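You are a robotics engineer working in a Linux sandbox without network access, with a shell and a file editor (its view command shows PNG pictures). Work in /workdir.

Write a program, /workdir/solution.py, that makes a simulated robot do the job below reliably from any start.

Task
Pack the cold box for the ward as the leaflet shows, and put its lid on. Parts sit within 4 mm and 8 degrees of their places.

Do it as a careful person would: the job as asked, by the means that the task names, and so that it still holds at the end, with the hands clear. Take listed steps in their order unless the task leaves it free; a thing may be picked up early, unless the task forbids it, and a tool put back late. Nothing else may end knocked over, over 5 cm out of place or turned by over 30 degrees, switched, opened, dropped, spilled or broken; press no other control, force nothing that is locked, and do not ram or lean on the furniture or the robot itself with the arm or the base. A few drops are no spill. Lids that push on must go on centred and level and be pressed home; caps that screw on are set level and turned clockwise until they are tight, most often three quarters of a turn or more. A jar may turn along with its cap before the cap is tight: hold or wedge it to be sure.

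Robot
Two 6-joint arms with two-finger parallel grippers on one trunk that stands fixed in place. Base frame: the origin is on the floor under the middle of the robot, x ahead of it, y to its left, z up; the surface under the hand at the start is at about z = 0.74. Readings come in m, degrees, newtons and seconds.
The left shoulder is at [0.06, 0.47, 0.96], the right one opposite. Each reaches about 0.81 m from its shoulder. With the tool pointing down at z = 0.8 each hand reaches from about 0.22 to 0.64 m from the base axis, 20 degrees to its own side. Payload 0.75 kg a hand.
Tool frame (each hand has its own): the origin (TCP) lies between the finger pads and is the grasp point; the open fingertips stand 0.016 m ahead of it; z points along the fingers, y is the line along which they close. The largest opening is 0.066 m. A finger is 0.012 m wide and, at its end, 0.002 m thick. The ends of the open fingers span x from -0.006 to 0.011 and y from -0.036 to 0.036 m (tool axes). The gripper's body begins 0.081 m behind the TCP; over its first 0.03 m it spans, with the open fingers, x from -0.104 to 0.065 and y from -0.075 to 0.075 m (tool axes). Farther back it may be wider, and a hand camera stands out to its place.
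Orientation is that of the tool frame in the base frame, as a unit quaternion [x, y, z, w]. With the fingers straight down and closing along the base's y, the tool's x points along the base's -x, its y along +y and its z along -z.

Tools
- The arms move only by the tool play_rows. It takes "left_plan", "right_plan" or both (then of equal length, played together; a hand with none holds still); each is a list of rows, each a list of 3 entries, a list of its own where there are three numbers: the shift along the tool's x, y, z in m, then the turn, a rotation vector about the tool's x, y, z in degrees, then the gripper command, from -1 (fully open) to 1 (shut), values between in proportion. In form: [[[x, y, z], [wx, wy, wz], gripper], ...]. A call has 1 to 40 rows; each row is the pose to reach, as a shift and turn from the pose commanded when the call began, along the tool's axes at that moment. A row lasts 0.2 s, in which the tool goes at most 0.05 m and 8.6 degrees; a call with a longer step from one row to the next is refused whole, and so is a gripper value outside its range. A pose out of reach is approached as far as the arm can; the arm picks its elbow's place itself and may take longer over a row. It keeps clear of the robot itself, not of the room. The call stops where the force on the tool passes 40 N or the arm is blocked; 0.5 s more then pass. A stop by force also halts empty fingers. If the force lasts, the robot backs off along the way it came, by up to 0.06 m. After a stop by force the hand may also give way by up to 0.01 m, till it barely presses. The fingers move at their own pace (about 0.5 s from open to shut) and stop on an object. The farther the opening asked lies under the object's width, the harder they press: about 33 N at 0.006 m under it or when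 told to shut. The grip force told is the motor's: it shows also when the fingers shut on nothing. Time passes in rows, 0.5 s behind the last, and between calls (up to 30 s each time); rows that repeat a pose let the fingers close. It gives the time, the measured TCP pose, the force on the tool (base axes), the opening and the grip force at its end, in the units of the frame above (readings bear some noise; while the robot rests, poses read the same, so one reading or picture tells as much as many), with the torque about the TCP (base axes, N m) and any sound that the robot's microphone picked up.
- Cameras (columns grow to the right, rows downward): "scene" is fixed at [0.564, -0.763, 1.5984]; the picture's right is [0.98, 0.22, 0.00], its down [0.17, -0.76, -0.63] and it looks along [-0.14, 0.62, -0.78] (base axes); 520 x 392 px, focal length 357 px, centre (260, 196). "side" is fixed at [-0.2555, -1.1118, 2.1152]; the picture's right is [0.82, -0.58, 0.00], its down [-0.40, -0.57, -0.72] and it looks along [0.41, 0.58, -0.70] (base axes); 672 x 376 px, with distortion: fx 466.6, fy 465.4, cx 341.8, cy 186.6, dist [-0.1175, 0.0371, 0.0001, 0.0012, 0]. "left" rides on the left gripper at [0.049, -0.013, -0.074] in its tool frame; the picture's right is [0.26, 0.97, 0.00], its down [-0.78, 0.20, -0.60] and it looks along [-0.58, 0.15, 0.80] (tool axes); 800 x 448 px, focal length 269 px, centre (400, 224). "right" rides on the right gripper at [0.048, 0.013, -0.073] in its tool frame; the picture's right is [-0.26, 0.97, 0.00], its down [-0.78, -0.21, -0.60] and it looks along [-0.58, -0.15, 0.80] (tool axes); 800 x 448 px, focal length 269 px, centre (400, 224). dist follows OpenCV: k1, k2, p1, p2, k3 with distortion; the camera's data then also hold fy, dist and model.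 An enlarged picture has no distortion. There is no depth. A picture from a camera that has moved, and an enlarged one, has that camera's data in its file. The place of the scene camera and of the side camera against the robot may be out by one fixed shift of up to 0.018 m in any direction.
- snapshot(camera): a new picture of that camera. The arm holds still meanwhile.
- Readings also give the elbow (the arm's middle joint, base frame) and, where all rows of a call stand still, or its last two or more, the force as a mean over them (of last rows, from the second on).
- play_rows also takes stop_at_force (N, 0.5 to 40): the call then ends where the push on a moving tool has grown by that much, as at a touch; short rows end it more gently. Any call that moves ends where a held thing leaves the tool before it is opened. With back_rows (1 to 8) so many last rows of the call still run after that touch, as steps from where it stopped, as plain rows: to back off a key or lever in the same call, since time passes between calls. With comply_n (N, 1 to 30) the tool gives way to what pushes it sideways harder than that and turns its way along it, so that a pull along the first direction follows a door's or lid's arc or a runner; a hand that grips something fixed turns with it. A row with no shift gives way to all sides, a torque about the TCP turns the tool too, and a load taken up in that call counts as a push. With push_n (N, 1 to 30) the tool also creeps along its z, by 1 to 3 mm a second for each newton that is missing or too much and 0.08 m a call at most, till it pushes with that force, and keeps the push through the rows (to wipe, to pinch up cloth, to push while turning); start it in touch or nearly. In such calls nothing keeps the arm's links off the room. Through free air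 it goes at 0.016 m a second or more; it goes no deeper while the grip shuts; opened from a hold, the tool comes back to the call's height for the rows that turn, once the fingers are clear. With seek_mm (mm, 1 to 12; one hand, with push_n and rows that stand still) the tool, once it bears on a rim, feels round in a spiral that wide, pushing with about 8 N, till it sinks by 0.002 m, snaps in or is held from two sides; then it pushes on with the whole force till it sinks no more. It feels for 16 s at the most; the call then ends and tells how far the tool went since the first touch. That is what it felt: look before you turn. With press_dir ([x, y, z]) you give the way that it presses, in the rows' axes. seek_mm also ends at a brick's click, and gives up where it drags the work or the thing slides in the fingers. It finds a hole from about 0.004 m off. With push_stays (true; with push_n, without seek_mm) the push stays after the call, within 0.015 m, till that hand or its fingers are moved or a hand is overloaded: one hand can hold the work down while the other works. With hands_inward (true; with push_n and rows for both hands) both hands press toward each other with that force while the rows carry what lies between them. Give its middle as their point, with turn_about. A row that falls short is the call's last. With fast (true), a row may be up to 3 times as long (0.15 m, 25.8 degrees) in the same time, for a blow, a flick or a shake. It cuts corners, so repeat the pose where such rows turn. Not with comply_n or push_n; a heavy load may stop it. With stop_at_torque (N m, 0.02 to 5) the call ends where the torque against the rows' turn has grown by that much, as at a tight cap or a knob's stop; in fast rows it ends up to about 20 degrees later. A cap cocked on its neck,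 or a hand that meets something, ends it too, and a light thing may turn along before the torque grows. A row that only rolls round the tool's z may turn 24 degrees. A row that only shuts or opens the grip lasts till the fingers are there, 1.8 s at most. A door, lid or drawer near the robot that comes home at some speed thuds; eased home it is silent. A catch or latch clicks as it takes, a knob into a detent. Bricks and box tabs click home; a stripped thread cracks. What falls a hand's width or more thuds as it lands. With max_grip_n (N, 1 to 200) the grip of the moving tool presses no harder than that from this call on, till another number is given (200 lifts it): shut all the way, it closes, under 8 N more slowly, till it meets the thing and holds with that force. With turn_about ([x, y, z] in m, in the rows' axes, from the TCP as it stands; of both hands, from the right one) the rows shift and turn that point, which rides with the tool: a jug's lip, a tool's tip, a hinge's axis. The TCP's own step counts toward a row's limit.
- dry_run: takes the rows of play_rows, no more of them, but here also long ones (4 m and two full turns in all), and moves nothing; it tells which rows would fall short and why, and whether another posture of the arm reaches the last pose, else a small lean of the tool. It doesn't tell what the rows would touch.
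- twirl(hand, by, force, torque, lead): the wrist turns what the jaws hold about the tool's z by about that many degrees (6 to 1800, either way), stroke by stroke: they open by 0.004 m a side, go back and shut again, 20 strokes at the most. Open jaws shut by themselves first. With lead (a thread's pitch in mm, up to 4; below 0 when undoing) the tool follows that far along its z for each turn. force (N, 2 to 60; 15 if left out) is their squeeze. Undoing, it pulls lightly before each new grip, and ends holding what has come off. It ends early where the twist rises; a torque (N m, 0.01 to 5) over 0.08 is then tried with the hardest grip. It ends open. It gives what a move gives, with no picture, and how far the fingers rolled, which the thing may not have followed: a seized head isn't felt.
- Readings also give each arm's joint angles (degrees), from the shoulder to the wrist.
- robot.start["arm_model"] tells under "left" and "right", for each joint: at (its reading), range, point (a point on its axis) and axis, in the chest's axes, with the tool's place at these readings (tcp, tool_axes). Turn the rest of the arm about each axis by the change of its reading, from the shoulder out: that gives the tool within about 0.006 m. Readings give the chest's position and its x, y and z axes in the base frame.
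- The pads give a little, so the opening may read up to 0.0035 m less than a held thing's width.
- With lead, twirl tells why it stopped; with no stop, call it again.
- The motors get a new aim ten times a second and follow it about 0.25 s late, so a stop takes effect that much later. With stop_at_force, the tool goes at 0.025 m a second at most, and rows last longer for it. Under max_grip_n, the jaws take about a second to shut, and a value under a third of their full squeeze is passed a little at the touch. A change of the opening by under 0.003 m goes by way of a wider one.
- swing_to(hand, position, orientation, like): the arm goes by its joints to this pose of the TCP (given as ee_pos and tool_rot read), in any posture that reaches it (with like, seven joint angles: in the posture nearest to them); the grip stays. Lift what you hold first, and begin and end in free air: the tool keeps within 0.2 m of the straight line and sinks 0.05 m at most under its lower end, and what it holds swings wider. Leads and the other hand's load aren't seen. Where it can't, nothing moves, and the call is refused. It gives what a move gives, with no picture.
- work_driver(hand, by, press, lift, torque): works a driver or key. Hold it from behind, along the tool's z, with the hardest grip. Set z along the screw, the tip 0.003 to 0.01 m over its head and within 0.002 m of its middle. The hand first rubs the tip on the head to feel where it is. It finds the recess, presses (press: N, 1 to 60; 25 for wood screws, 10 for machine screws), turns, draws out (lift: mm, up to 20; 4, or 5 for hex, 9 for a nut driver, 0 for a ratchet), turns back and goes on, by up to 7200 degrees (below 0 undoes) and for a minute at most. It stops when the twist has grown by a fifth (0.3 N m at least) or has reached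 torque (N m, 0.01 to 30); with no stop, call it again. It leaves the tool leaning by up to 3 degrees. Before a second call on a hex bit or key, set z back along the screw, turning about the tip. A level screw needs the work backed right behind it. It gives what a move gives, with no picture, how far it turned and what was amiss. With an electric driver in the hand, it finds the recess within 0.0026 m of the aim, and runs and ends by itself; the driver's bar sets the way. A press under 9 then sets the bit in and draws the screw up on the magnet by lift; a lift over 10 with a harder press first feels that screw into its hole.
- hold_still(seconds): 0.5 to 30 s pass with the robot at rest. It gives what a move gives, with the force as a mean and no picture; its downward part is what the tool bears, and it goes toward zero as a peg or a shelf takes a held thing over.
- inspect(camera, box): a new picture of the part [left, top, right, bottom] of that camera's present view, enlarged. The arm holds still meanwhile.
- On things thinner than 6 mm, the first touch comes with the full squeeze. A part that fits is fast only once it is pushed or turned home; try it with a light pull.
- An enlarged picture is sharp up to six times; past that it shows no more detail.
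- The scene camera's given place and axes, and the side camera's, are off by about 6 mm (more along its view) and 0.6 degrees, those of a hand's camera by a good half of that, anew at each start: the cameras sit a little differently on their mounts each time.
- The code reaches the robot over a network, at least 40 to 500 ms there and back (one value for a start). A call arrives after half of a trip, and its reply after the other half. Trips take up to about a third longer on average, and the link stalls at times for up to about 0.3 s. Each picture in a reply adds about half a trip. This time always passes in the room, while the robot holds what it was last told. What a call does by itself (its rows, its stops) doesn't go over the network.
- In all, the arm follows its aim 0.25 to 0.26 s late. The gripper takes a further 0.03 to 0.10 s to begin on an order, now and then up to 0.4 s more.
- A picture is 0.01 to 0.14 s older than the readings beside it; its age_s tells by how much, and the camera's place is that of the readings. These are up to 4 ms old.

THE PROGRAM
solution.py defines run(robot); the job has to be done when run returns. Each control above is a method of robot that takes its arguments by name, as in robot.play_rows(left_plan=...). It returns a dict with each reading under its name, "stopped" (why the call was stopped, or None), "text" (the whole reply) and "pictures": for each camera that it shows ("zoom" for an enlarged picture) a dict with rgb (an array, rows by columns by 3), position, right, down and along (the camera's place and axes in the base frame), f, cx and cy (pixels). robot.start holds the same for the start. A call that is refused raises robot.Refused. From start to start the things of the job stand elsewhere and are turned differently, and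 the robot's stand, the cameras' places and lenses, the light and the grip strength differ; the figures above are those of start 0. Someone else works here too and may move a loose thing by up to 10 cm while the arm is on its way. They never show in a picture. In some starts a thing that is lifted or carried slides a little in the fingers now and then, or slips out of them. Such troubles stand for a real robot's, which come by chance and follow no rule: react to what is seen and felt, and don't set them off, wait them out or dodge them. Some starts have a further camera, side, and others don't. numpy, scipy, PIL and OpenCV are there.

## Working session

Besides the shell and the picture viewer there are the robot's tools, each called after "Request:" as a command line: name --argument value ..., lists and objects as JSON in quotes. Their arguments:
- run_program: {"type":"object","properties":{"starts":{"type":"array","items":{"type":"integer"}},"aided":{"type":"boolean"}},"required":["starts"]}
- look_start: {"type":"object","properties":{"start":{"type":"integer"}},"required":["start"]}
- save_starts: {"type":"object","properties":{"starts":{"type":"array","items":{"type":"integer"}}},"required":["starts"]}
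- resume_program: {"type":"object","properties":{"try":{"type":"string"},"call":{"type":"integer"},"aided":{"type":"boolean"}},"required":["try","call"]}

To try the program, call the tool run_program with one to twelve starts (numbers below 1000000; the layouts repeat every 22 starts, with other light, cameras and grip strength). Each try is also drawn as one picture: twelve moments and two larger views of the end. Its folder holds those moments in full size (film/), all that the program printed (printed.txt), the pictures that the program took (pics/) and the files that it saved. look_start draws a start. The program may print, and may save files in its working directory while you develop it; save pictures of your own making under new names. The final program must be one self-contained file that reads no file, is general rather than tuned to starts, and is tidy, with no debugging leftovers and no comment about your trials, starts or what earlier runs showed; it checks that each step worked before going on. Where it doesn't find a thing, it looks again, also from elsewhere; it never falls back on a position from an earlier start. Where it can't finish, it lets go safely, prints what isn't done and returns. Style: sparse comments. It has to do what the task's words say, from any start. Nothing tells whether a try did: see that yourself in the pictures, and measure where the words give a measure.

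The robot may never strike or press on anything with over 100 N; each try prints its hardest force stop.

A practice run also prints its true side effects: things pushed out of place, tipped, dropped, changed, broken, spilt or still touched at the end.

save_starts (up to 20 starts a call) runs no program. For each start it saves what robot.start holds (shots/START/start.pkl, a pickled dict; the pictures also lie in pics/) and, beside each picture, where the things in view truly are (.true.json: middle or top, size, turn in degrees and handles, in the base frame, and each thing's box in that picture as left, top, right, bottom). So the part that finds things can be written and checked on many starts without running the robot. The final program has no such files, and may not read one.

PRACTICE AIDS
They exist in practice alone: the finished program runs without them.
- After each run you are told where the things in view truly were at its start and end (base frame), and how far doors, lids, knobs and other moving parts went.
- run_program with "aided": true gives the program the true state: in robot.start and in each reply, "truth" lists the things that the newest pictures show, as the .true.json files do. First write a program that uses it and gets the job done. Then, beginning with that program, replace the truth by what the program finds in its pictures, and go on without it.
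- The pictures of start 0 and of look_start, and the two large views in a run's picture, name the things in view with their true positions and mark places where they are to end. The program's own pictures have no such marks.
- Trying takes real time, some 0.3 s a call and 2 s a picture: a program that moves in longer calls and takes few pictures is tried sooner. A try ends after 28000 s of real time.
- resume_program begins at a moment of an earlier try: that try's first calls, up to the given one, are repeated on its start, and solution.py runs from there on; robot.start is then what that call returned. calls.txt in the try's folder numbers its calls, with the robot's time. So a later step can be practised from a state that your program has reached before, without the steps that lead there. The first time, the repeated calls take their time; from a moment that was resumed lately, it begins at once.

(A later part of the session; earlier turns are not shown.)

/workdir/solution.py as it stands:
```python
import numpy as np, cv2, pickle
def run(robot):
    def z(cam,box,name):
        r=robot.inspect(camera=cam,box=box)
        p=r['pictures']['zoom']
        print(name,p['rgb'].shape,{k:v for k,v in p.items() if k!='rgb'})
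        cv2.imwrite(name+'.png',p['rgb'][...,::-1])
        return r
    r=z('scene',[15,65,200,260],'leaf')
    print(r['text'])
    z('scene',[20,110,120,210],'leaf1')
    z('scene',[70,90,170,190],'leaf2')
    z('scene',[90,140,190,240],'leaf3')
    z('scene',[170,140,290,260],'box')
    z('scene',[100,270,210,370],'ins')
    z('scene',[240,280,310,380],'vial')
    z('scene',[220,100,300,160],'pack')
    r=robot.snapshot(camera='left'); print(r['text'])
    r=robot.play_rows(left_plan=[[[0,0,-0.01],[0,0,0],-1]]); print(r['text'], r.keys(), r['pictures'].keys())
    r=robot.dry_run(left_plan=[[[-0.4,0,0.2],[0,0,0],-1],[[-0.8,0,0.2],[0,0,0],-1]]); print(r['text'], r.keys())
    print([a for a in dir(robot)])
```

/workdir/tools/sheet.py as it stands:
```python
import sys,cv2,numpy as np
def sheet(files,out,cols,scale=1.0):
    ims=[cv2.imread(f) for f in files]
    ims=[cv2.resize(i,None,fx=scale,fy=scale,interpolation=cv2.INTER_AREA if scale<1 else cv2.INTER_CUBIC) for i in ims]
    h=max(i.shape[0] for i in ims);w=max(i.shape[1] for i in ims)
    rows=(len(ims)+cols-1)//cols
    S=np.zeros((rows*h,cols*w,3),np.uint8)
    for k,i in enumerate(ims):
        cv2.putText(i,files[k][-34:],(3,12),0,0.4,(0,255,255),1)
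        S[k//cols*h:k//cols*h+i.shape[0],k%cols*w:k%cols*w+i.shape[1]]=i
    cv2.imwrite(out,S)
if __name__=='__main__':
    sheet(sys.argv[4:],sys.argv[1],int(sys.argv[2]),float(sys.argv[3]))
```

Request:
run_program --starts '[5]'

```text
start 5: the program ran to its end; ended at 2 s after 11 calls; force stops 0; side effects: none; picture: runs/004_start5/film.png
truly, at the start (base frame, m): cold box middle [0.575, 0.1, 0.79], turned -95.0 degrees; vial insert middle [0.642, 0.45, 0.781], turned 32.0 degrees; insulin vial middle [0.422, 0.382, 0.755], turned 88.0 degrees; insulin vial middle [0.432, 0.49, 0.769], turned -143.0 degrees; insulin vial middle [0.432, 0.115, 0.769], turned 126.0 degrees; temperature logger middle [0.446, 0.028, 0.77], turned 154.0 degrees; cool pack middle [0.634, -0.301, 0.783], turned 3.0 degrees; cool pack middle [0.54, -0.379, 0.777], turned -49.0 degrees; cold box lid middle [0.58, -0.119, 0.769], turned 0.0 degrees; cool pack board middle [0.575, -0.175, 0.743], turned -90.0 degrees
truly, at the end (base frame, m): cold box middle [0.575, 0.1, 0.79], turned -95.0 degrees; vial insert middle [0.642, 0.45, 0.781], turned 32.0 degrees; insulin vial middle [0.422, 0.382, 0.755], turned 88.0 degrees; insulin vial middle [0.432, 0.49, 0.769], turned -143.0 degrees; insulin vial middle [0.432, 0.115, 0.769], turned 126.0 degrees; temperature logger middle [0.446, 0.028, 0.77], turned 154.0 degrees; cool pack middle [0.634, -0.301, 0.783], turned 3.0 degrees; cool pack middle [0.54, -0.379, 0.777], turned -49.0 degrees; cold box lid middle [0.58, -0.119, 0.769], turned 0.0 degrees; cool pack board middle [0.575, -0.175, 0.743], turned -90.0 degrees
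 , -0.6005]), 'f': 1599.4, 'cx': 671.6, 'cy': -290.1, 'age_s': 0.094}
vial (392, 520, 3) {'position': array([0.3606, 0.8695, 1.3905]), 'right': array([-0.988 , -0.1545,  0.    ]), 'down': array([-0.0928,  0.5933, -0.7996]), 'along': array([ 0.1236, -0.79  , -0.6005]), 'f': 1599.4, 'cx': 201.2, 'cy': -329.3, 'age_s': 0.053}
pack (392, 520, 3) {'position': array([0.3606, 0.8695, 1.3905]), 'right': array([-0.988 , -0.1545,  0.    ]), 'down': array([-0.0928,  0.5933, -0.7996]), 'along': array([ 0.1236, -0.79  , -0.6005]), 'f': 2652.1, 'cx': 260.0, 'cy': 625.0, 'age_s': 0.069}
taken
t: 2.2
left_ee_pos: [0.2661, 0.1141, 1.0814]
left_tool_rot: [0.002, 1.0, 0.01, -0.006]
left_contact_force: [-3.2, 5.2, -3.1]
left_wrist_torque: [-0.09, 0.01, 0.02]
left_grip_width: 0.0659
left_finger_force: 0.2
left_joint angles: [59.9, 11.5, 0.0, 71.0, 0.1, 98.8, 59.7]
left_elbow: [0.1169, 0.3681, 1.241]
right_ee_pos: [0.3289, -0.126, 0.9825]
right_tool_rot: [-0.002, 1.0, -0.009, -0.007]
right_contact_force: [1.2, 0.0, -0.5]
right_wrist_torque: [-0.02, 0.01, -0.01]
right_grip_width: 0.0658
right_finger_force: 0.1
right_joint angles: [52.0, 17.1, 0.0, 81.9, 0.0, 82.3, 51.6]
right_elbow: [0.15, -0.357, 1.2278]
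left joints allow a turn about the tool's z of: [230.0, -110.0]
chest position: [-0.0001, 0.0, 0.96]
chest axes: [[1.0, 0.0, 0.0], [0.0, 1.0, 0.0], [0.0, 0.0, 1.0]] dict_keys(['stopped', 'text', 't', 'left_ee_pos', 'left_tool_rot', 'left_contact_force', 'left_wrist_torque', 'left_grip_width', 'left_finger_force', 'left_joint angles', 'left_elbow', 'right_ee_pos', 'right_tool_rot', 'right_contact_force', 'right_wrist_torque', 'right_grip_width', 'right_finger_force', 'right_joint angles', 'right_elbow', "left joints allow a turn about the tool's z of", 'chest position', 'chest axes', 'pictures']) dict_keys([])
left hand would fall short: row 1, 2 (row 1: the arm is stretched; short by 0.187 m and 0.0 degrees; no clear posture reaches the last pose from here) dict_keys(['stopped', 'text', 'left hand would fall short', 'pictures'])
['Refused', '__class__', '__delattr__', '__dict__', '__dir__', '__doc__', '__eq__', '__firstlineno__', '__format__', '__ge__', '__getattr__', '__getattribute__', '__getstate__', '__gt__', '__hash__', '__init__', '__init_subclass__', '__le__', '__lt__', '__module__', '__ne__', '__new__', '__reduce__', '__reduce_ex__', '__repr__', '__setattr__', '__sizeof__', '__static_attributes__', '__str__', '__subclasshook__', '__weakref__', '_answer', '_n', 'start']
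```

```bash
cd /workdir; ls -R runs/004_start5; cat runs/004_start5/calls.txt; D=runs/004_start5; python3 tools/sheet.py view/a.png 3 1.3 $D/leaf.png $D/leaf1.png $D/leaf2.png $D/leaf3.png $D/box.png $D/ins.png
```

```text
runs/004_start5:
box.png
calls.txt
film
film.png
ins.png
leaf.png
leaf1.png
leaf2.png
leaf3.png
pack.png
pics
printed.txt
solution.py
vial.png

runs/004_start5/film:
00_0s.png
01_0s.png
02_0s.png
03_0s.png
04_0s.png
05_0s.png
06_2s.png
07_2s.png
08_2s.png
09_2s.png
10_2s.png
11_2s.png

runs/004_start5/pics:
000_left.json
000_left.png
000_right.json
000_right.png
000_scene.json
000_scene.png
000_side.json
000_side.png
001_zoom.json
001_zoom.png
002_zoom.json
002_zoom.png
003_zoom.json
003_zoom.png
004_zoom.json
004_zoom.png
005_zoom.json
005_zoom.png
006_zoom.json
006_zoom.png
007_zoom.json
007_zoom.png
008_zoom.json
008_zoom.png
009_left.json
009_left.png
1 0.1 s inspect
2 0.2 s inspect
3 0.4 s inspect
4 0.6 s inspect
5 0.7 s inspect
6 0.9 s inspect
7 1.0 s inspect
8 1.2 s inspect
9 1.3 s snapshot
10 2.2 s play_rows
11 2.3 s dry_run
```

View /workdir/view/a.png

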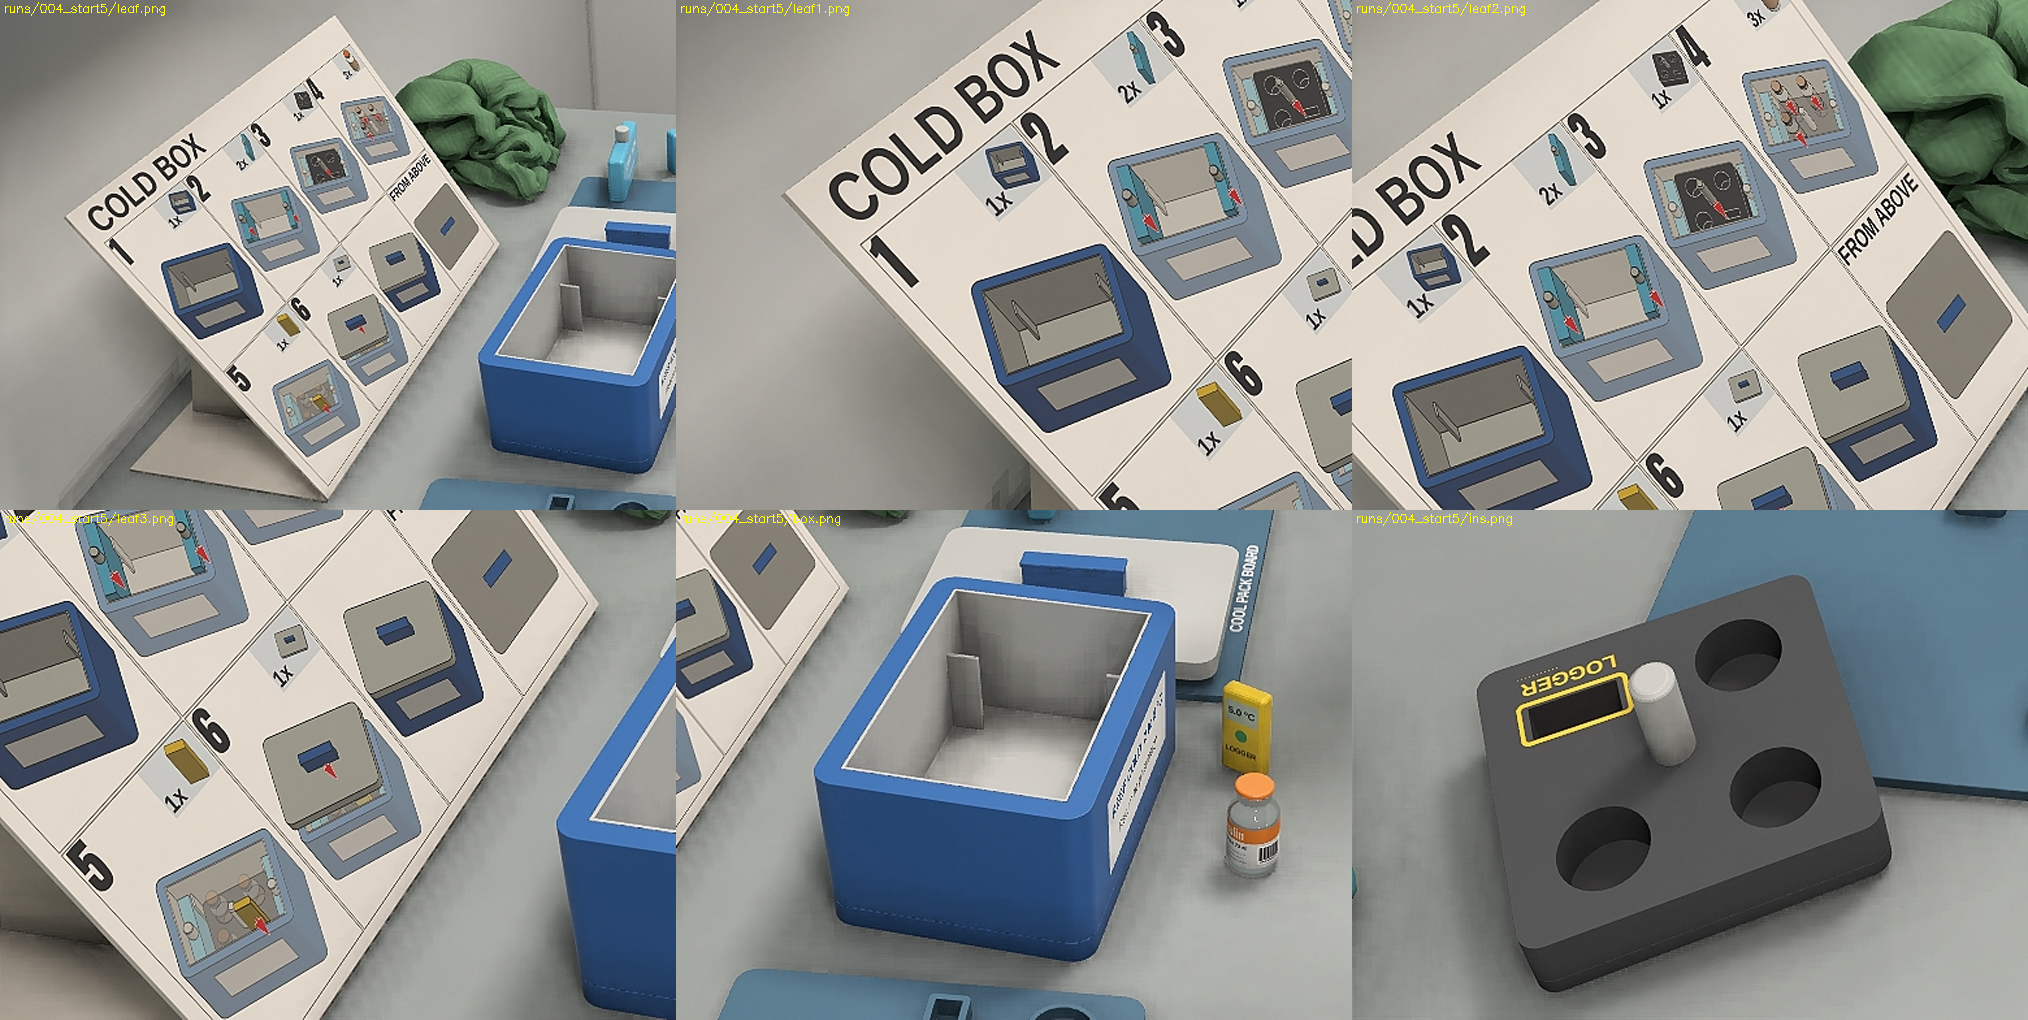

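Request:
look_start --start 5

```text
t: 0.0
left_ee_pos: [0.2666, 0.1132, 1.0711]
left_tool_rot: [0.001, 1.0, 0.009, -0.005]
left_contact_force: [0.8, 0.2, 0.1]
left_wrist_torque: [0.03, 0.0, 0.01]
left_grip_width: 0.0659
left_finger_force: 0.0
left_joint angles: [59.9, 11.5, 0.0, 73.0, 0.1, 96.7, 59.7]
left_elbow: [0.1169, 0.3681, 1.241]
right_ee_pos: [0.3289, -0.1259, 0.9826]
right_tool_rot: [-0.002, 1.0, -0.009, -0.007]
right_contact_force: [-0.1, 0.3, -0.7]
right_wrist_torque: [0.03, -0.04, 0.02]
right_grip_width: 0.0658
right_finger_force: 0.1
right_joint angles: [52.0, 17.1, 0.0, 81.9, 0.0, 82.3, 51.6]
right_elbow: [0.1499, -0.3578, 1.2291]
chest position: [-0.0001, 0.0, 0.96]
chest axes: [[1.0, 0.0004, 0.0], [-0.0004, 1.0, 0.0], [0.0, 0.0, 1.0]]
pictures: runs/005_start5/pics/000_scene.png, runs/005_start5/pics/000_right.png, runs/005_start5/pics/000_left.png, runs/005_start5/pics/000_side.png
```

```bash
cd /workdir; python3 - <<'E'
import cv2,numpy as np
ims=[cv2.imread(f'runs/004_start5/{n}.png') for n in ['leaf2','vial','pack']]
a=cv2.resize(ims[0][20:260,200:470],None,fx=4,fy=4,interpolation=cv2.INTER_CUBIC)
b=np.vstack(ims[1:]); b=cv2.resize(b,(int(b.shape[1]*a.shape[0]/b.shape[0]),a.shape[0]))
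cv2.imwrite('view/a.png',np.hstack([a,b]))
E
```

```text
(no output)
```

View /workdir/view/a.png

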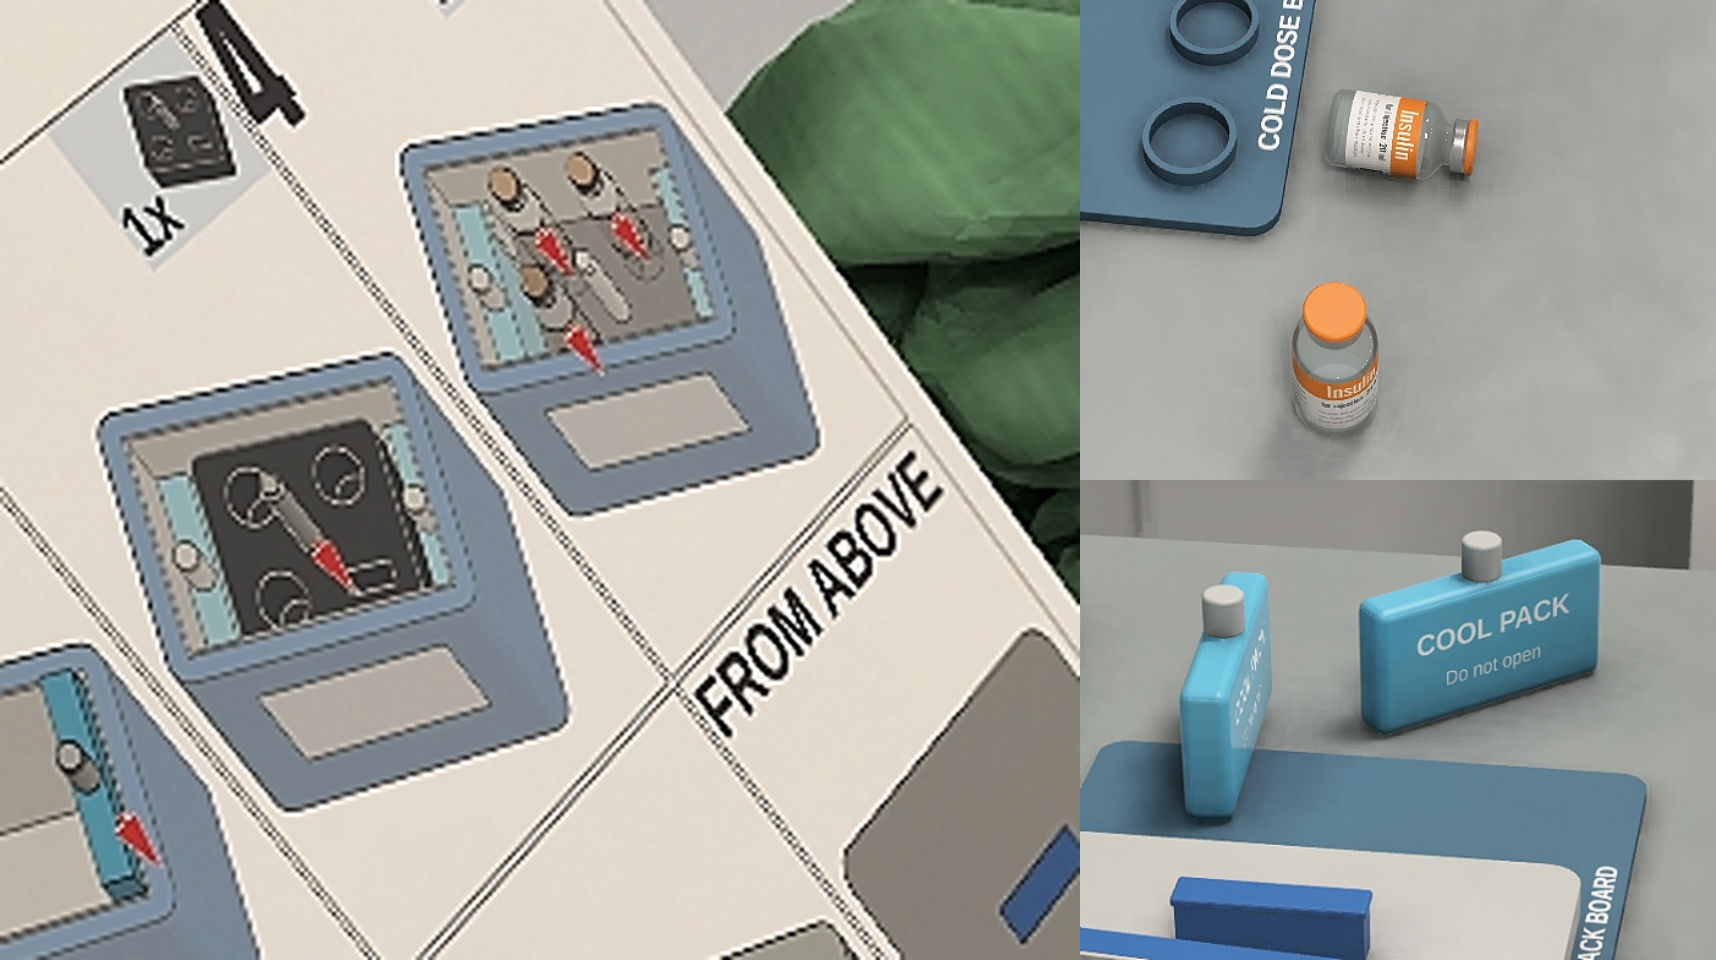

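View /workdir/view/a.png

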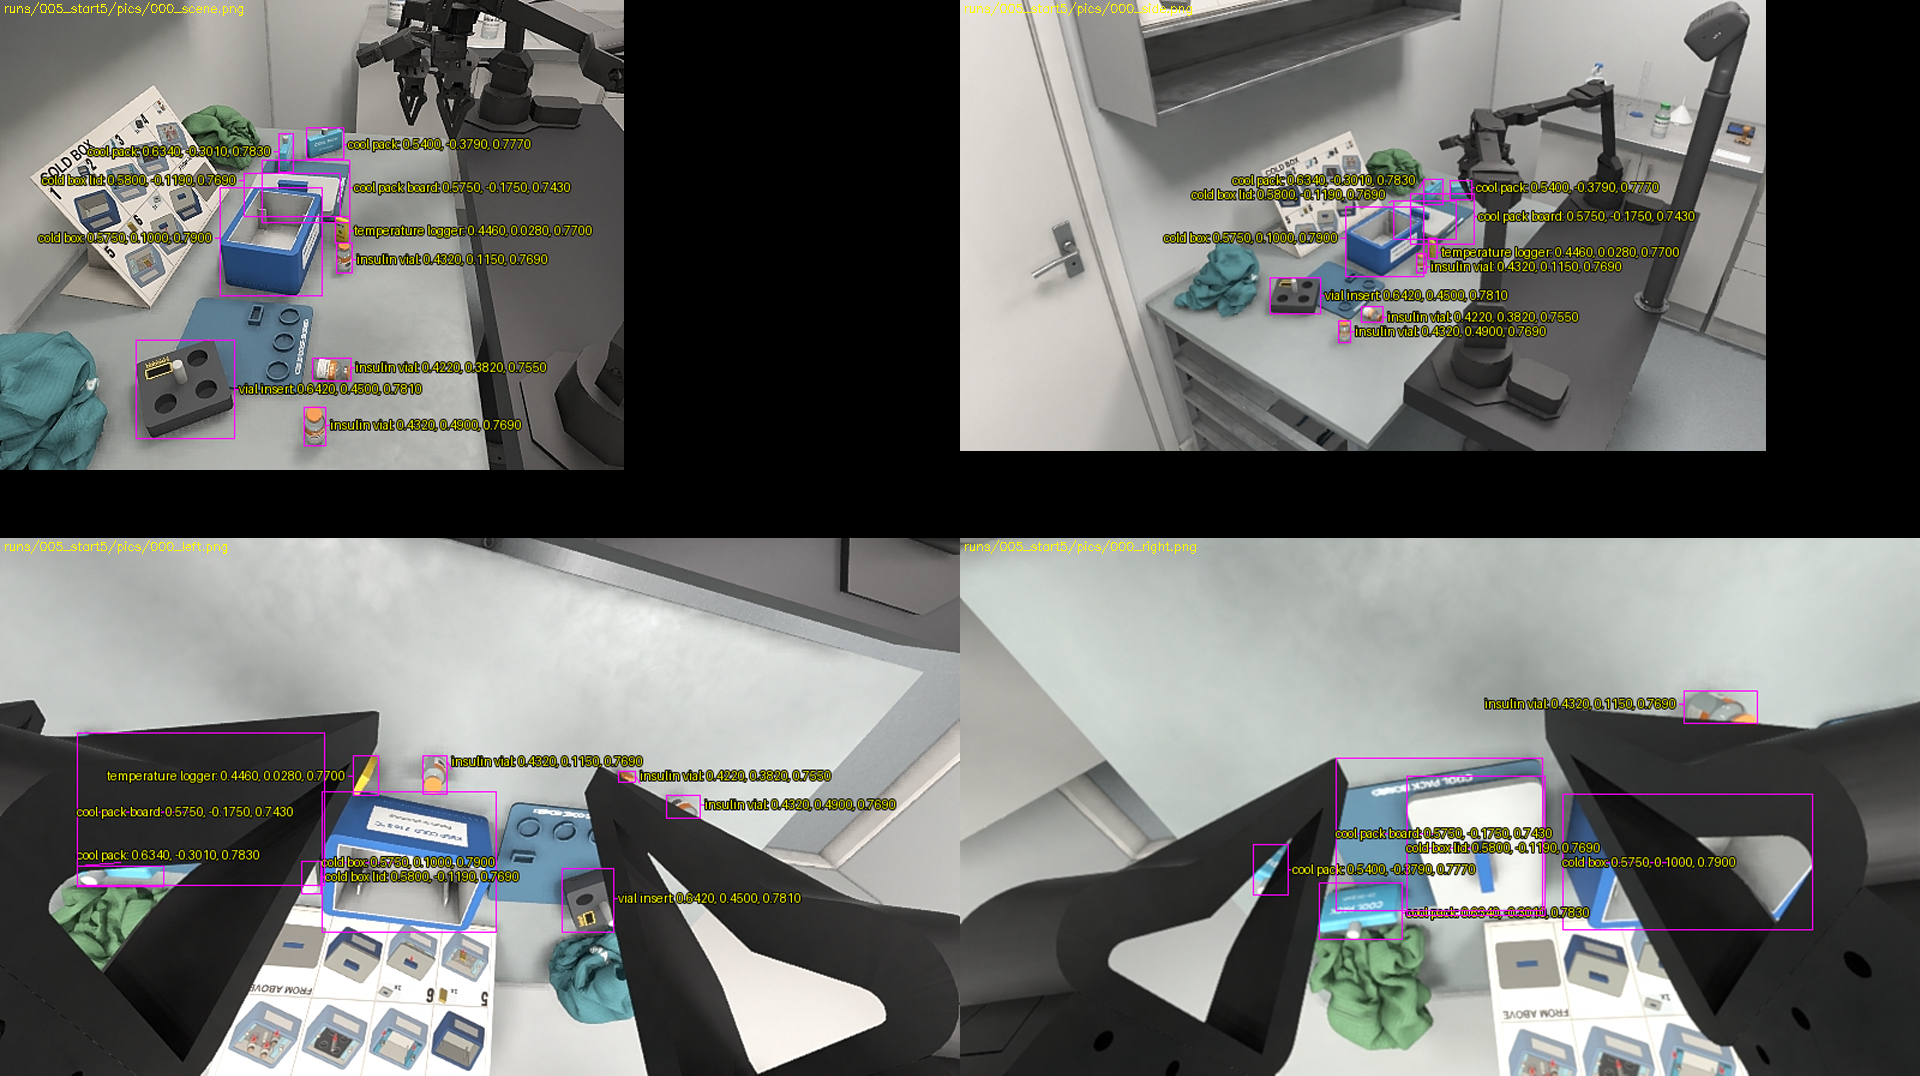

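```bash
cd /workdir; mkdir -p exp; cat > exp/base.py <<'E'
import numpy as np, cv2, pickle, time
from scipy.spatial.transform import Rotation as Rot
def tool(yaw,pitch=0.,roll=0.):
    return Rot.from_euler('z',yaw,degrees=True).as_matrix()@np.diag([-1.,1,-1])@Rot.from_euler('yx',[-pitch,roll],degrees=True).as_matrix()
class Rig:
    def __init__(s,robot):
        s.r=robot; s.st=robot.start; s.grip={'left':-1,'right':-1}; s.log=[]; s.truth=robot.start.get('truth')
    def pose(s,h):
        return np.array(s.st[h+'_ee_pos']),Rot.from_quat(s.st[h+'_tool_rot']).as_matrix()
    def rec(s,kind,r,**k):
        d={a:b for a,b in r.items() if a!='pictures'}; d['kind']=kind; d.update(k); s.log.append(d)
    def play(s,h,rows,**k):
        r=s.r.play_rows(**{h+'_plan':rows},**k); s.st=r; s.rec('play',r,hand=h,rows=rows)
        if r['stopped']: print('STOP',r['stopped'])
        return r
    def move(s,h,p,R,step=.03,deg=7,hold=1,**k):
        p0,R0=s.pose(h); d=R0.T@(np.array(p)-p0); w=Rot.from_matrix(R0.T@R).as_rotvec(degrees=True)
        n=int(max(1,np.ceil(np.linalg.norm(d)/step),np.ceil(np.linalg.norm(w)/deg)))
        rows=[[(d*t).tolist(),(w*t).tolist(),s.grip[h]] for t in list(np.arange(1,n+1)/n)+[1]*hold]
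        r=s.play(h,rows,**k)
        p1,R1=s.pose(h)
        print(h,'to',np.round(p,3),'err',np.round((p1-p)*1e3,1),np.round(Rot.from_matrix(R1@R.T).as_rotvec(degrees=True),1),'F',r[h+'_contact_force'],'q',r[h+'_joint angles'],'t',r['t'])
        return r
    def set(s,h,g,n=3):
        s.grip[h]=g; r=s.play(h,[[[0,0,0],[0,0,0],g]]*n); print('grip',g,r[h+'_grip_width'],r[h+'_finger_force']); return r
    def snap(s,c,box=None):
        r=s.r.snapshot(camera=c) if box is None else s.r.inspect(camera=c,box=box)
        p=r['pictures'][c if box is None else 'zoom']
        s.rec('pic',r,cam=c,pic=p,state={a:b for a,b in s.st.items() if a not in('pictures','truth')})
        if 'truth' in r: s.truth=r['truth']
        return p
    def save(s): pickle.dump(s.log,open('log.pkl','wb'))
E
cat > exp/e1.py <<'E'
def run(robot):
    g=Rig(robot)
    print(robot.start['truth'] if not isinstance(robot.start['truth'],list) else robot.start['truth'][:1])
    B=np.array([0.41,0.018,0.84])
    park={'left':[0.3,0.45,1.1],'right':[0.3,-0.45,1.1]}
    for h,sg in(('left',1),('right',-1)):
        o='right' if h=='left' else 'left'
        g.move(o,park[o],tool(0))
        for yaw,pitch,back,up in [(0,0,.1,.15),(-50,0,.08,.12),(-90,0,.08,.12),(40,0,.08,.1),(-50,25,.12,.1),(-50,-20,.05,.12),(-140,0,.06,.1),(-20,15,.12,.07),(-50,0,.08,.12),(0,0,.1,.15)]:
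            yaw*=sg
            f=np.array([np.cos(np.radians(yaw)),np.sin(np.radians(yaw)),0])
            p=B-f*back+[0,0,up]; R=tool(yaw,pitch)
            g.move(h,p,R); g.move(h,p,R); g.snap(h)
        g.set(h,1); g.snap(h); g.set(h,0.4); g.snap(h); g.set(h,-0.3); g.snap(h); g.set(h,-1)
    g.save()
E
cat exp/base.py exp/e1.py > solution.py
```

```text
(no output)
```

Request:
run_program --starts '[11]' --aided true

```text
start 11: the program ran to its end; ended at 105 s after 76 calls; force stops 0; side effects: none; picture: runs/006_start11/film.png
truly, at the start (base frame, m): cold box middle [0.41, 0.018, 0.79], turned -3.0 degrees; vial insert middle [0.65, 0.034, 0.776], turned -2.0 degrees; insulin vial middle [0.545, 0.4, 0.769], turned 153.0 degrees; insulin vial middle [0.648, -0.089, 0.769], turned -39.0 degrees; insulin vial middle [0.595, 0.191, 0.775], turned -52.0 degrees; temperature logger middle [0.377, 0.253, 0.77], turned -119.0 degrees; cool pack middle [0.502, -0.433, 0.777], turned 102.0 degrees; cool pack middle [0.576, -0.34, 0.783], turned -84.0 degrees; cold box lid middle [0.58, -0.219, 0.769], turned 0.0 degrees; cold dose board middle [0.575, 0.235, 0.749], turned -90.0 degrees; cool pack board middle [0.575, -0.275, 0.743], turned -90.0 degrees
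truly, at the end (base frame, m): cold box middle [0.41, 0.018, 0.79], turned -3.0 degrees; vial insert middle [0.65, 0.034, 0.776], turned -2.0 degrees; insulin vial middle [0.545, 0.4, 0.769], turned 153.0 degrees; insulin vial middle [0.648, -0.089, 0.769], turned -39.0 degrees; insulin vial middle [0.595, 0.191, 0.775], turned -52.0 degrees; temperature logger middle [0.377, 0.253, 0.77], turned -119.0 degrees; cool pack middle [0.502, -0.433, 0.777], turned 102.0 degrees; cool pack middle [0.576, -0.34, 0.783], turned -84.0 degrees; cold box lid middle [0.58, -0.219, 0.769], turned 0.0 degrees; cold dose board middle [0.575, 0.235, 0.749], turned -90.0 degrees
0, 57.5, 0.3, 87.0, 5.8] t 66.5
right to [ 0.359 -0.043  0.96 ] err [-1.1 -1.1 -0.8] [-0.1  0.3  0.2] F [2.9, 3.9, -1.1] q [54.9, 35.0, 0.0, 57.5, 0.2, 87.9, 4.7] t 67.7
right to [ 0.41  -0.062  0.96 ] err [ 0.7 -1.3 11.6] [ 1.1 -0.6  0. ] F [-8.3, -8.2, -2.8] q [49.2, 38.6, 0.0, 48.8, 0.2, 91.5, -40.9] t 70.1
right to [ 0.41  -0.062  0.96 ] err [ 2.1 -0.5 -0.2] [0. 0. 0.] F [-4.1, -4.3, -1.9] q [49.2, 40.1, 0.0, 48.3, 0.0, 91.6, -40.9] t 71.2
right to [0.349 0.069 0.94 ] err [ 29.7 -61.1   5.9] [-0.5  0.2 58.4] F [-3.0, -5.9, -0.1] q [56.4, 58.3, 0.0, 16.5, -0.2, 105.6, 37.9] t 74.5
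right to [0.349 0.069 0.94 ] err [ 28.6 -59.1   3.4] [-0.5  0.3 54.9] F [0.5, -0.6, 0.0] q [56.6, 59.9, 0.0, 13.8, -0.2, 106.8, 41.6] t 75.4
right to [ 0.333 -0.074  0.94 ] err [-4.5  3.5 -3.4] [ 0.4 -0.  -0.1] F [3.2, 7.1, -0.9] q [57.3, 12.5, 0.0, 101.7, -4.5, 40.9, 10.1] t 78.2
right to [ 0.333 -0.074  0.94 ] err [-2.7 -2.4 -3.3] [-0.4  0.6  0.1] F [1.3, 2.8, -3.0] q [56.6, 12.2, 0.0, 101.7, -3.8, 42.0, 8.8] t 79.3
right to [ 0.378 -0.02   0.96 ] err [-9.3 -8.9  8.2] [ 8.4 -7.1  0.2] F [-4.3, -5.4, -0.7] q [54.8, 56.5, 0.0, 16.2, 0.7, 116.4, 4.8] t 81.9
right to [ 0.378 -0.02   0.96 ] err [-9.7 -9.7  5.7] [ 8.  -6.8  0.3] F [-4.3, -4.2, -0.3] q [54.8, 57.1, 0.0, 15.6, 0.7, 116.9, 4.8] t 82.8
right to [ 0.456 -0.021  0.94 ] err [-78.   -8.8  24.5] [ -8.5  -0.8 -79.6] F [-0.7, 1.3, 0.9] q [54.2, 57.8, 0.0, 14.1, -0.2, 116.0, -6.2] t 84.3
right to [ 0.456 -0.021  0.94 ] err [-69.8  -9.6   8.2] [ -8.9  -0.4 -69.5] F [0.8, 2.4, -2.8] q [53.7, 60.5, 0.0, 12.1, -0.8, 115.8, -17.0] t 85.4
right to [ 0.297 -0.023  0.91 ] err [ 3.6 -3.6  1.4] [-0.5 -0.5  0.2] F [4.5, 8.4, -0.6] q [65.9, 25.9, 0.0, 83.5, -12.9, 60.9, 50.9] t 88.3
right to [ 0.297 -0.023  0.91 ] err [ 1.7 -2.7  1.3] [-0.1 -0.2 -0.4] F [1.5, 3.1, -2.0] q [66.0, 25.9, 0.0, 83.5, -12.5, 60.8, 51.5] t 89.4
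right to [ 0.359 -0.043  0.96 ] err [-3.8  2.4  5.5] [1.  0.2 0.2] F [-6.7, -8.7, -2.2] q [55.2, 34.4, 0.0, 57.3, 0.7, 87.7, 5.0] t 91.7
right to [ 0.359 -0.043  0.96 ] err [-2.1  0.9  0.7] [0.  0.3 0.3] F [-6.2, -7.9, -2.7] q [55.2, 35.0, 0.0, 57.1, 0.2, 87.9, 4.9] t 92.8
right to [0.31  0.018 0.99 ] err [ 4.6 -2.  -2.2] [-0.3 -0.3 -0.1] F [-4.7, -8.0, -1.5] q [62.5, 45.3, 0.0, 33.5, -0.4, 101.4, 62.5] t 95.6
right to [0.31  0.018 0.99 ] err [ 2.8  1.  -0.1] [ 0.2 -0.5 -0.2] F [3.5, 4.6, 3.1] q [62.8, 45.4, 0.0, 32.8, -0.3, 101.5, 62.8] t 96.8
grip 1 0.0001 26.1
grip 0.4 0.02 0.1
grip -0.3 0.0431 0.2
grip -1 0.0663 0.1
```

```bash
cd /workdir; D=$(ls -d runs/* | tail -1); cat $D/printed.txt | cut -c1-220; ls $D/pics | head -20;  python3 tools/sheet.py view/a.png 3 0.8 $(ls $D/pics/*left.png | head -15)
```

```text
[{'name': 'cold box', 'centre': [0.41, 0.018, 0.79], 'size': [0.212, 0.152, 0.1], 'yaw': -3.0, 'tilt': 0, 'foot_top_z': [0.74, 0.84]}]
right to [ 0.3  -0.45  1.1 ] err [-2.9  1.7 -2.2] [ 0.8  0.5 -0.1] F [1.9, 1.0, 0.0] q [4.6, -22.3, 0.0, 105.1, 0.8, 97.5, 4.7] t 3.3
left to [0.31  0.018 0.99 ] err [1.4 3.4 1.7] [0.1 0.  0. ] F [-4.9, 9.1, -2.2] q [60.8, 33.4, 0.0, 54.0, -0.1, 92.7, 60.7] t 5.0
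left to [0.31  0.018 0.99 ] err [ 0.4  0.4 -0.2] [0.1 0.  0. ] F [-4.1, 9.6, -2.8] q [61.0, 34.1, 0.0, 53.1, 0.0, 92.9, 61.0] t 6.1
left to [0.359 0.079 0.96 ] err [-1.7 -6.2 -8.7] [0.5 0.5 0.1] F [5.4, -8.7, 0.8] q [53.2, 29.8, 0.0, 67.9, 0.1, 83.1, 3.2] t 9.0
left to [0.359 0.079 0.96 ] err [-1.6 -1.  -0.4] [-0.  -0.1 -0.2] F [4.6, -6.6, 0.0] q [52.9, 28.0, 0.0, 69.2, -0.1, 82.8, 2.7] t 10.1
left to [0.41  0.098 0.96 ] err [-2.1  3.   9.2] [-0.6 -0.6 -0. ] F [-5.0, 4.2, -0.8] q [46.7, 30.8, 0.0, 62.6, 0.0, 85.7, -43.4] t 12.6
left to [0.41  0.098 0.96 ] err [ 0.3 -0.1  0.7] [-0.   0.2 -0. ] F [-7.1, 7.9, -2.1] q [46.6, 32.7, 0.0, 61.1, 0.2, 86.3, -43.4] t 13.7
left to [ 0.349 -0.033  0.94 ] err [ 7.6  6.6 -0.5] [ 0.1 -0.2 -3.5] F [-1.5, 6.2, -0.6] q [59.3, 59.3, 0.0, 15.8, -0.2, 104.9, 95.6] t 18.6
left to [ 0.349 -0.033  0.94 ] err [ -0.3   2.2 -13.4] [ 0.8  0.5 -0.1] F [4.2, -7.8, -0.3] q [60.1, 59.4, 0.0, 18.1, 0.1, 103.4, 99.9] t 19.7
left to [0.333 0.11  0.94 ] err [-5.4 -5.3  6.1] [-0.5 -0.1  0.2] F [2.5, -5.2, -0.8] q [54.6, 6.8, 0.0, 107.8, -2.9, 40.2, 6.7] t 23.7
left to [0.333 0.11  0.94 ] err [-0.1  0.7  2.5] [-0.2 -0.1 -0.1] F [-0.2, -0.8, -0.2] q [53.4, 6.7, 0.0, 108.5, -2.2, 39.5, 4.6] t 24.9
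left to [0.378 0.056 0.96 ] err [-4.6  3.7  0.8] [-2.6 -2.3 -0.1] F [-5.2, 5.8, -1.2] q [52.4, 56.8, 0.0, 18.1, 0.6, 121.7, 2.5] t 27.4
left to [0.378 0.056 0.96 ] err [-4.   3.2  2.2] [-2.8 -2.5 -0.1] F [-4.3, 5.2, -0.9] q [52.4, 56.9, 0.0, 17.6, 0.6, 121.9, 2.5] t 28.3
left to [0.456 0.057 0.94 ] err [ 0.6  1.  -4.1] [0.2 0.4 0.4] F [-7.7, 8.4, -3.0] q [46.1, 54.0, 0.0, 27.0, 0.1, 99.6, -93.5] t 32.4
left to [0.456 0.057 0.94 ] err [ 1.7 -0.1  1.5] [-0.1  0.1  0.1] F [1.6, -2.8, 1.1] q [46.1, 54.2, 0.0, 25.5, 0.1, 100.3, -93.8] t 33.5
left to [0.297 0.059 0.91 ] err [ 3.8  4.  -6.6] [ 0.7 -0.1 -0.2] F [3.3, -6.3, -0.6] q [63.9, 20.8, 0.0, 93.3, -12.8, 56.1, 49.7] t 38.4
left to [0.297 0.059 0.91 ] err [-1.3  2.9 -3.2] [ 0.6 -0.   0.1] F [1.2, 0.2, -3.1] q [64.5, 20.4, 0.0, 93.3, -12.8, 56.7, 50.6] t 39.5
left to [0.359 0.079 0.96 ] err [-4.8 -3.1  9.7] [-1.2 -0.2  0.1] F [-6.0, 6.5, -1.9] q [53.0, 27.0, 0.0, 68.9, 0.5, 83.0, 3.0] t 41.8
left to [0.359 0.079 0.96 ] err [-1.7 -1.2  0.1] [-0.1  0.2 -0.4] F [-6.0, 7.3, -2.2] q [52.8, 28.3, 0.0, 68.7, 0.2, 83.2, 2.4] t 42.9
left to [0.31  0.018 0.99 ] err [ 4.9  3.1 -0.3] [ 0.2 -0.2  0.2] F [-4.7, 9.0, -3.4] q [60.5, 33.9, 0.0, 53.4, -0.3, 92.7, 60.7] t 45.8
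left to [0.31  0.018 0.99 ] err [ 1.4  0.9 -0.2] [0.1 0.  0. ] F [-3.8, 8.5, -3.3] q [60.9, 34.0, 0.0, 53.3, 0.0, 92.8, 60.9] t 46.9
grip 1 0.0001 26.0
grip 0.4 0.02 0.1
grip -0.3 0.043 0.1
grip -1 0.066 0.1
left to [0.3  0.45 1.1 ] err [ 0.5 -0.4 -4.1] [-0.8  1.  -0.2] F [1.2, -0.9, -1.0] q [4.1, -21.3, 0.0, 104.7, 0.9, 97.6, 4.0] t 58.4
right to [0.31  0.018 0.99 ] err [ 4.3 -4.5 -6.1] [-1.1  0.   0.3] F [-6.6, -13.0, -3.3] q [62.4, 45.1, 0.0, 34.4, -0.5, 101.4, 61.9] t 62.5
right to [0.31  0.018 0.99 ] err [ 2.3 -0.7 -0.4] [-0.3 -0.3 -0.2] F [-3.7, -9.1, -3.8] q [62.8, 45.3, 0.0, 33.1, -0.4, 101.7, 62.9] t 63.7
right to [ 0.359 -0.043  0.96 ] err [-5.2  5.2 -9.8] [-0.2  0.5 -0.2] F [4.5, 8.3, 0.0] q [55.7, 36.0, 0.0, 57.5, 0.3, 87.0, 5.8] t 66.5
right to [ 0.359 -0.043  0.96 ] err [-1.1 -1.1 -0.8] [-0.1  0.3  0.2] F [2.9, 3.9, -1.1] q [54.9, 35.0, 0.0, 57.5, 0.2, 87.9, 4.7] t 67.7
right to [ 0.41  -0.062  0.96 ] err [ 0.7 -1.3 11.6] [ 1.1 -0.6  0. ] F [-8.3, -8.2, -2.8] q [49.2, 38.6, 0.0, 48.8, 0.2, 91.5, -40.9] t 70.1
right to [ 0.41  -0.062  0.96 ] err [ 2.1 -0.5 -0.2] [0. 0. 0.] F [-4.1, -4.3, -1.9] q [49.2, 40.1, 0.0, 48.3, 0.0, 91.6, -40.9] t 71.2
right to [0.349 0.069 0.94 ] err [ 29.7 -61.1   5.9] [-0.5  0.2 58.4] F [-3.0, -5.9, -0.1] q [56.4, 58.3, 0.0, 16.5, -0.2, 105.6, 37.9] t 74.5
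right to [0.349 0.069 0.94 ] err [ 28.6 -59.1   3.4] [-0.5  0.3 54.9] F [0.5, -0.6, 0.0] q [56.6, 59.9, 0.0, 13.8, -0.2, 106.8, 41.6] t 75.4
right to [ 0.333 -0.074  0.94 ] err [-4.5  3.5 -3.4] [ 0.4 -0.  -0.1] F [3.2, 7.1, -0.9] q [57.3, 12.5, 0.0, 101.7, -4.5, 40.9, 10.1] t 78.2
right to [ 0.333 -0.074  0.94 ] err [-2.7 -2.4 -3.3] [-0.4  0.6  0.1] F [1.3, 2.8, -3.0] q [56.6, 12.2, 0.0, 101.7, -3.8, 42.0, 8.8] t 79.3
right to [ 0.378 -0.02   0.96 ] err [-9.3 -8.9  8.2] [ 8.4 -7.1  0.2] F [-4.3, -5.4, -0.7] q [54.8, 56.5, 0.0, 16.2, 0.7, 116.4, 4.8] t 81.9
right to [ 0.378 -0.02   0.96 ] err [-9.7 -9.7  5.7] [ 8.  -6.8  0.3] F [-4.3, -4.2, -0.3] q [54.8, 57.1, 0.0, 15.6, 0.7, 116.9, 4.8] t 82.8
right to [ 0.456 -0.021  0.94 ] err [-78.   -8.8  24.5] [ -8.5  -0.8 -79.6] F [-0.7, 1.3, 0.9] q [54.2, 57.8, 0.0, 14.1, -0.2, 116.0, -6.2] t 84.3
right to [ 0.456 -0.021  0.94 ] err [-69.8  -9.6   8.2] [ -8.9  -0.4 -69.5] F [0.8, 2.4, -2.8] q [53.7, 60.5, 0.0, 12.1, -0.8, 115.8, -17.0] t 85.4
right to [ 0.297 -0.023  0.91 ] err [ 3.6 -3.6  1.4] [-0.5 -0.5  0.2] F [4.5, 8.4, -0.6] q [65.9, 25.9, 0.0, 83.5, -12.9, 60.9, 50.9] t 88.3
right to [ 0.297 -0.023  0.91 ] err [ 1.7 -2.7  1.3] [-0.1 -0.2 -0.4] F [1.5, 3.1, -2.0] q [66.0, 25.9, 0.0, 83.5, -12.5, 60.8, 51.5] t 89.4
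right to [ 0.359 -0.043  0.96 ] err [-3.8  2.4  5.5] [1.  0.2 0.2] F [-6.7, -8.7, -2.2] q [55.2, 34.4, 0.0, 57.3, 0.7, 87.7, 5.0] t 91.7
right to [ 0.359 -0.043  0.96 ] err [-2.1  0.9  0.7] [0.  0.3 0.3] F [-6.2, -7.9, -2.7] q [55.2, 35.0, 0.0, 57.1, 0.2, 87.9, 4.9] t 92.8
right to [0.31  0.018 0.99 ] err [ 4.6 -2.  -2.2] [-0.3 -0.3 -0.1] F [-4.7, -8.0, -1.5] q [62.5, 45.3, 0.0, 33.5, -0.4, 101.4, 62.5] t 95.6
right to [0.31  0.018 0.99 ] err [ 2.8  1.  -0.1] [ 0.2 -0.5 -0.2] F [3.5, 4.6, 3.1] q [62.8, 45.4, 0.0, 32.8, -0.3, 101.5, 62.8] t 96.8
grip 1 0.0001 26.1
grip 0.4 0.02 0.1
grip -0.3 0.0431 0.2
grip -1 0.0663 0.1
000_left.json
000_left.png
000_right.json
000_right.png
000_scene.json
000_scene.png
000_side.json
000_side.png
005_left.json
005_left.png
009_left.json
009_left.png
012_left.json
012_left.png
016_left.json
016_left.png
020_left.json
020_left.png
023_left.json
023_left.png
```

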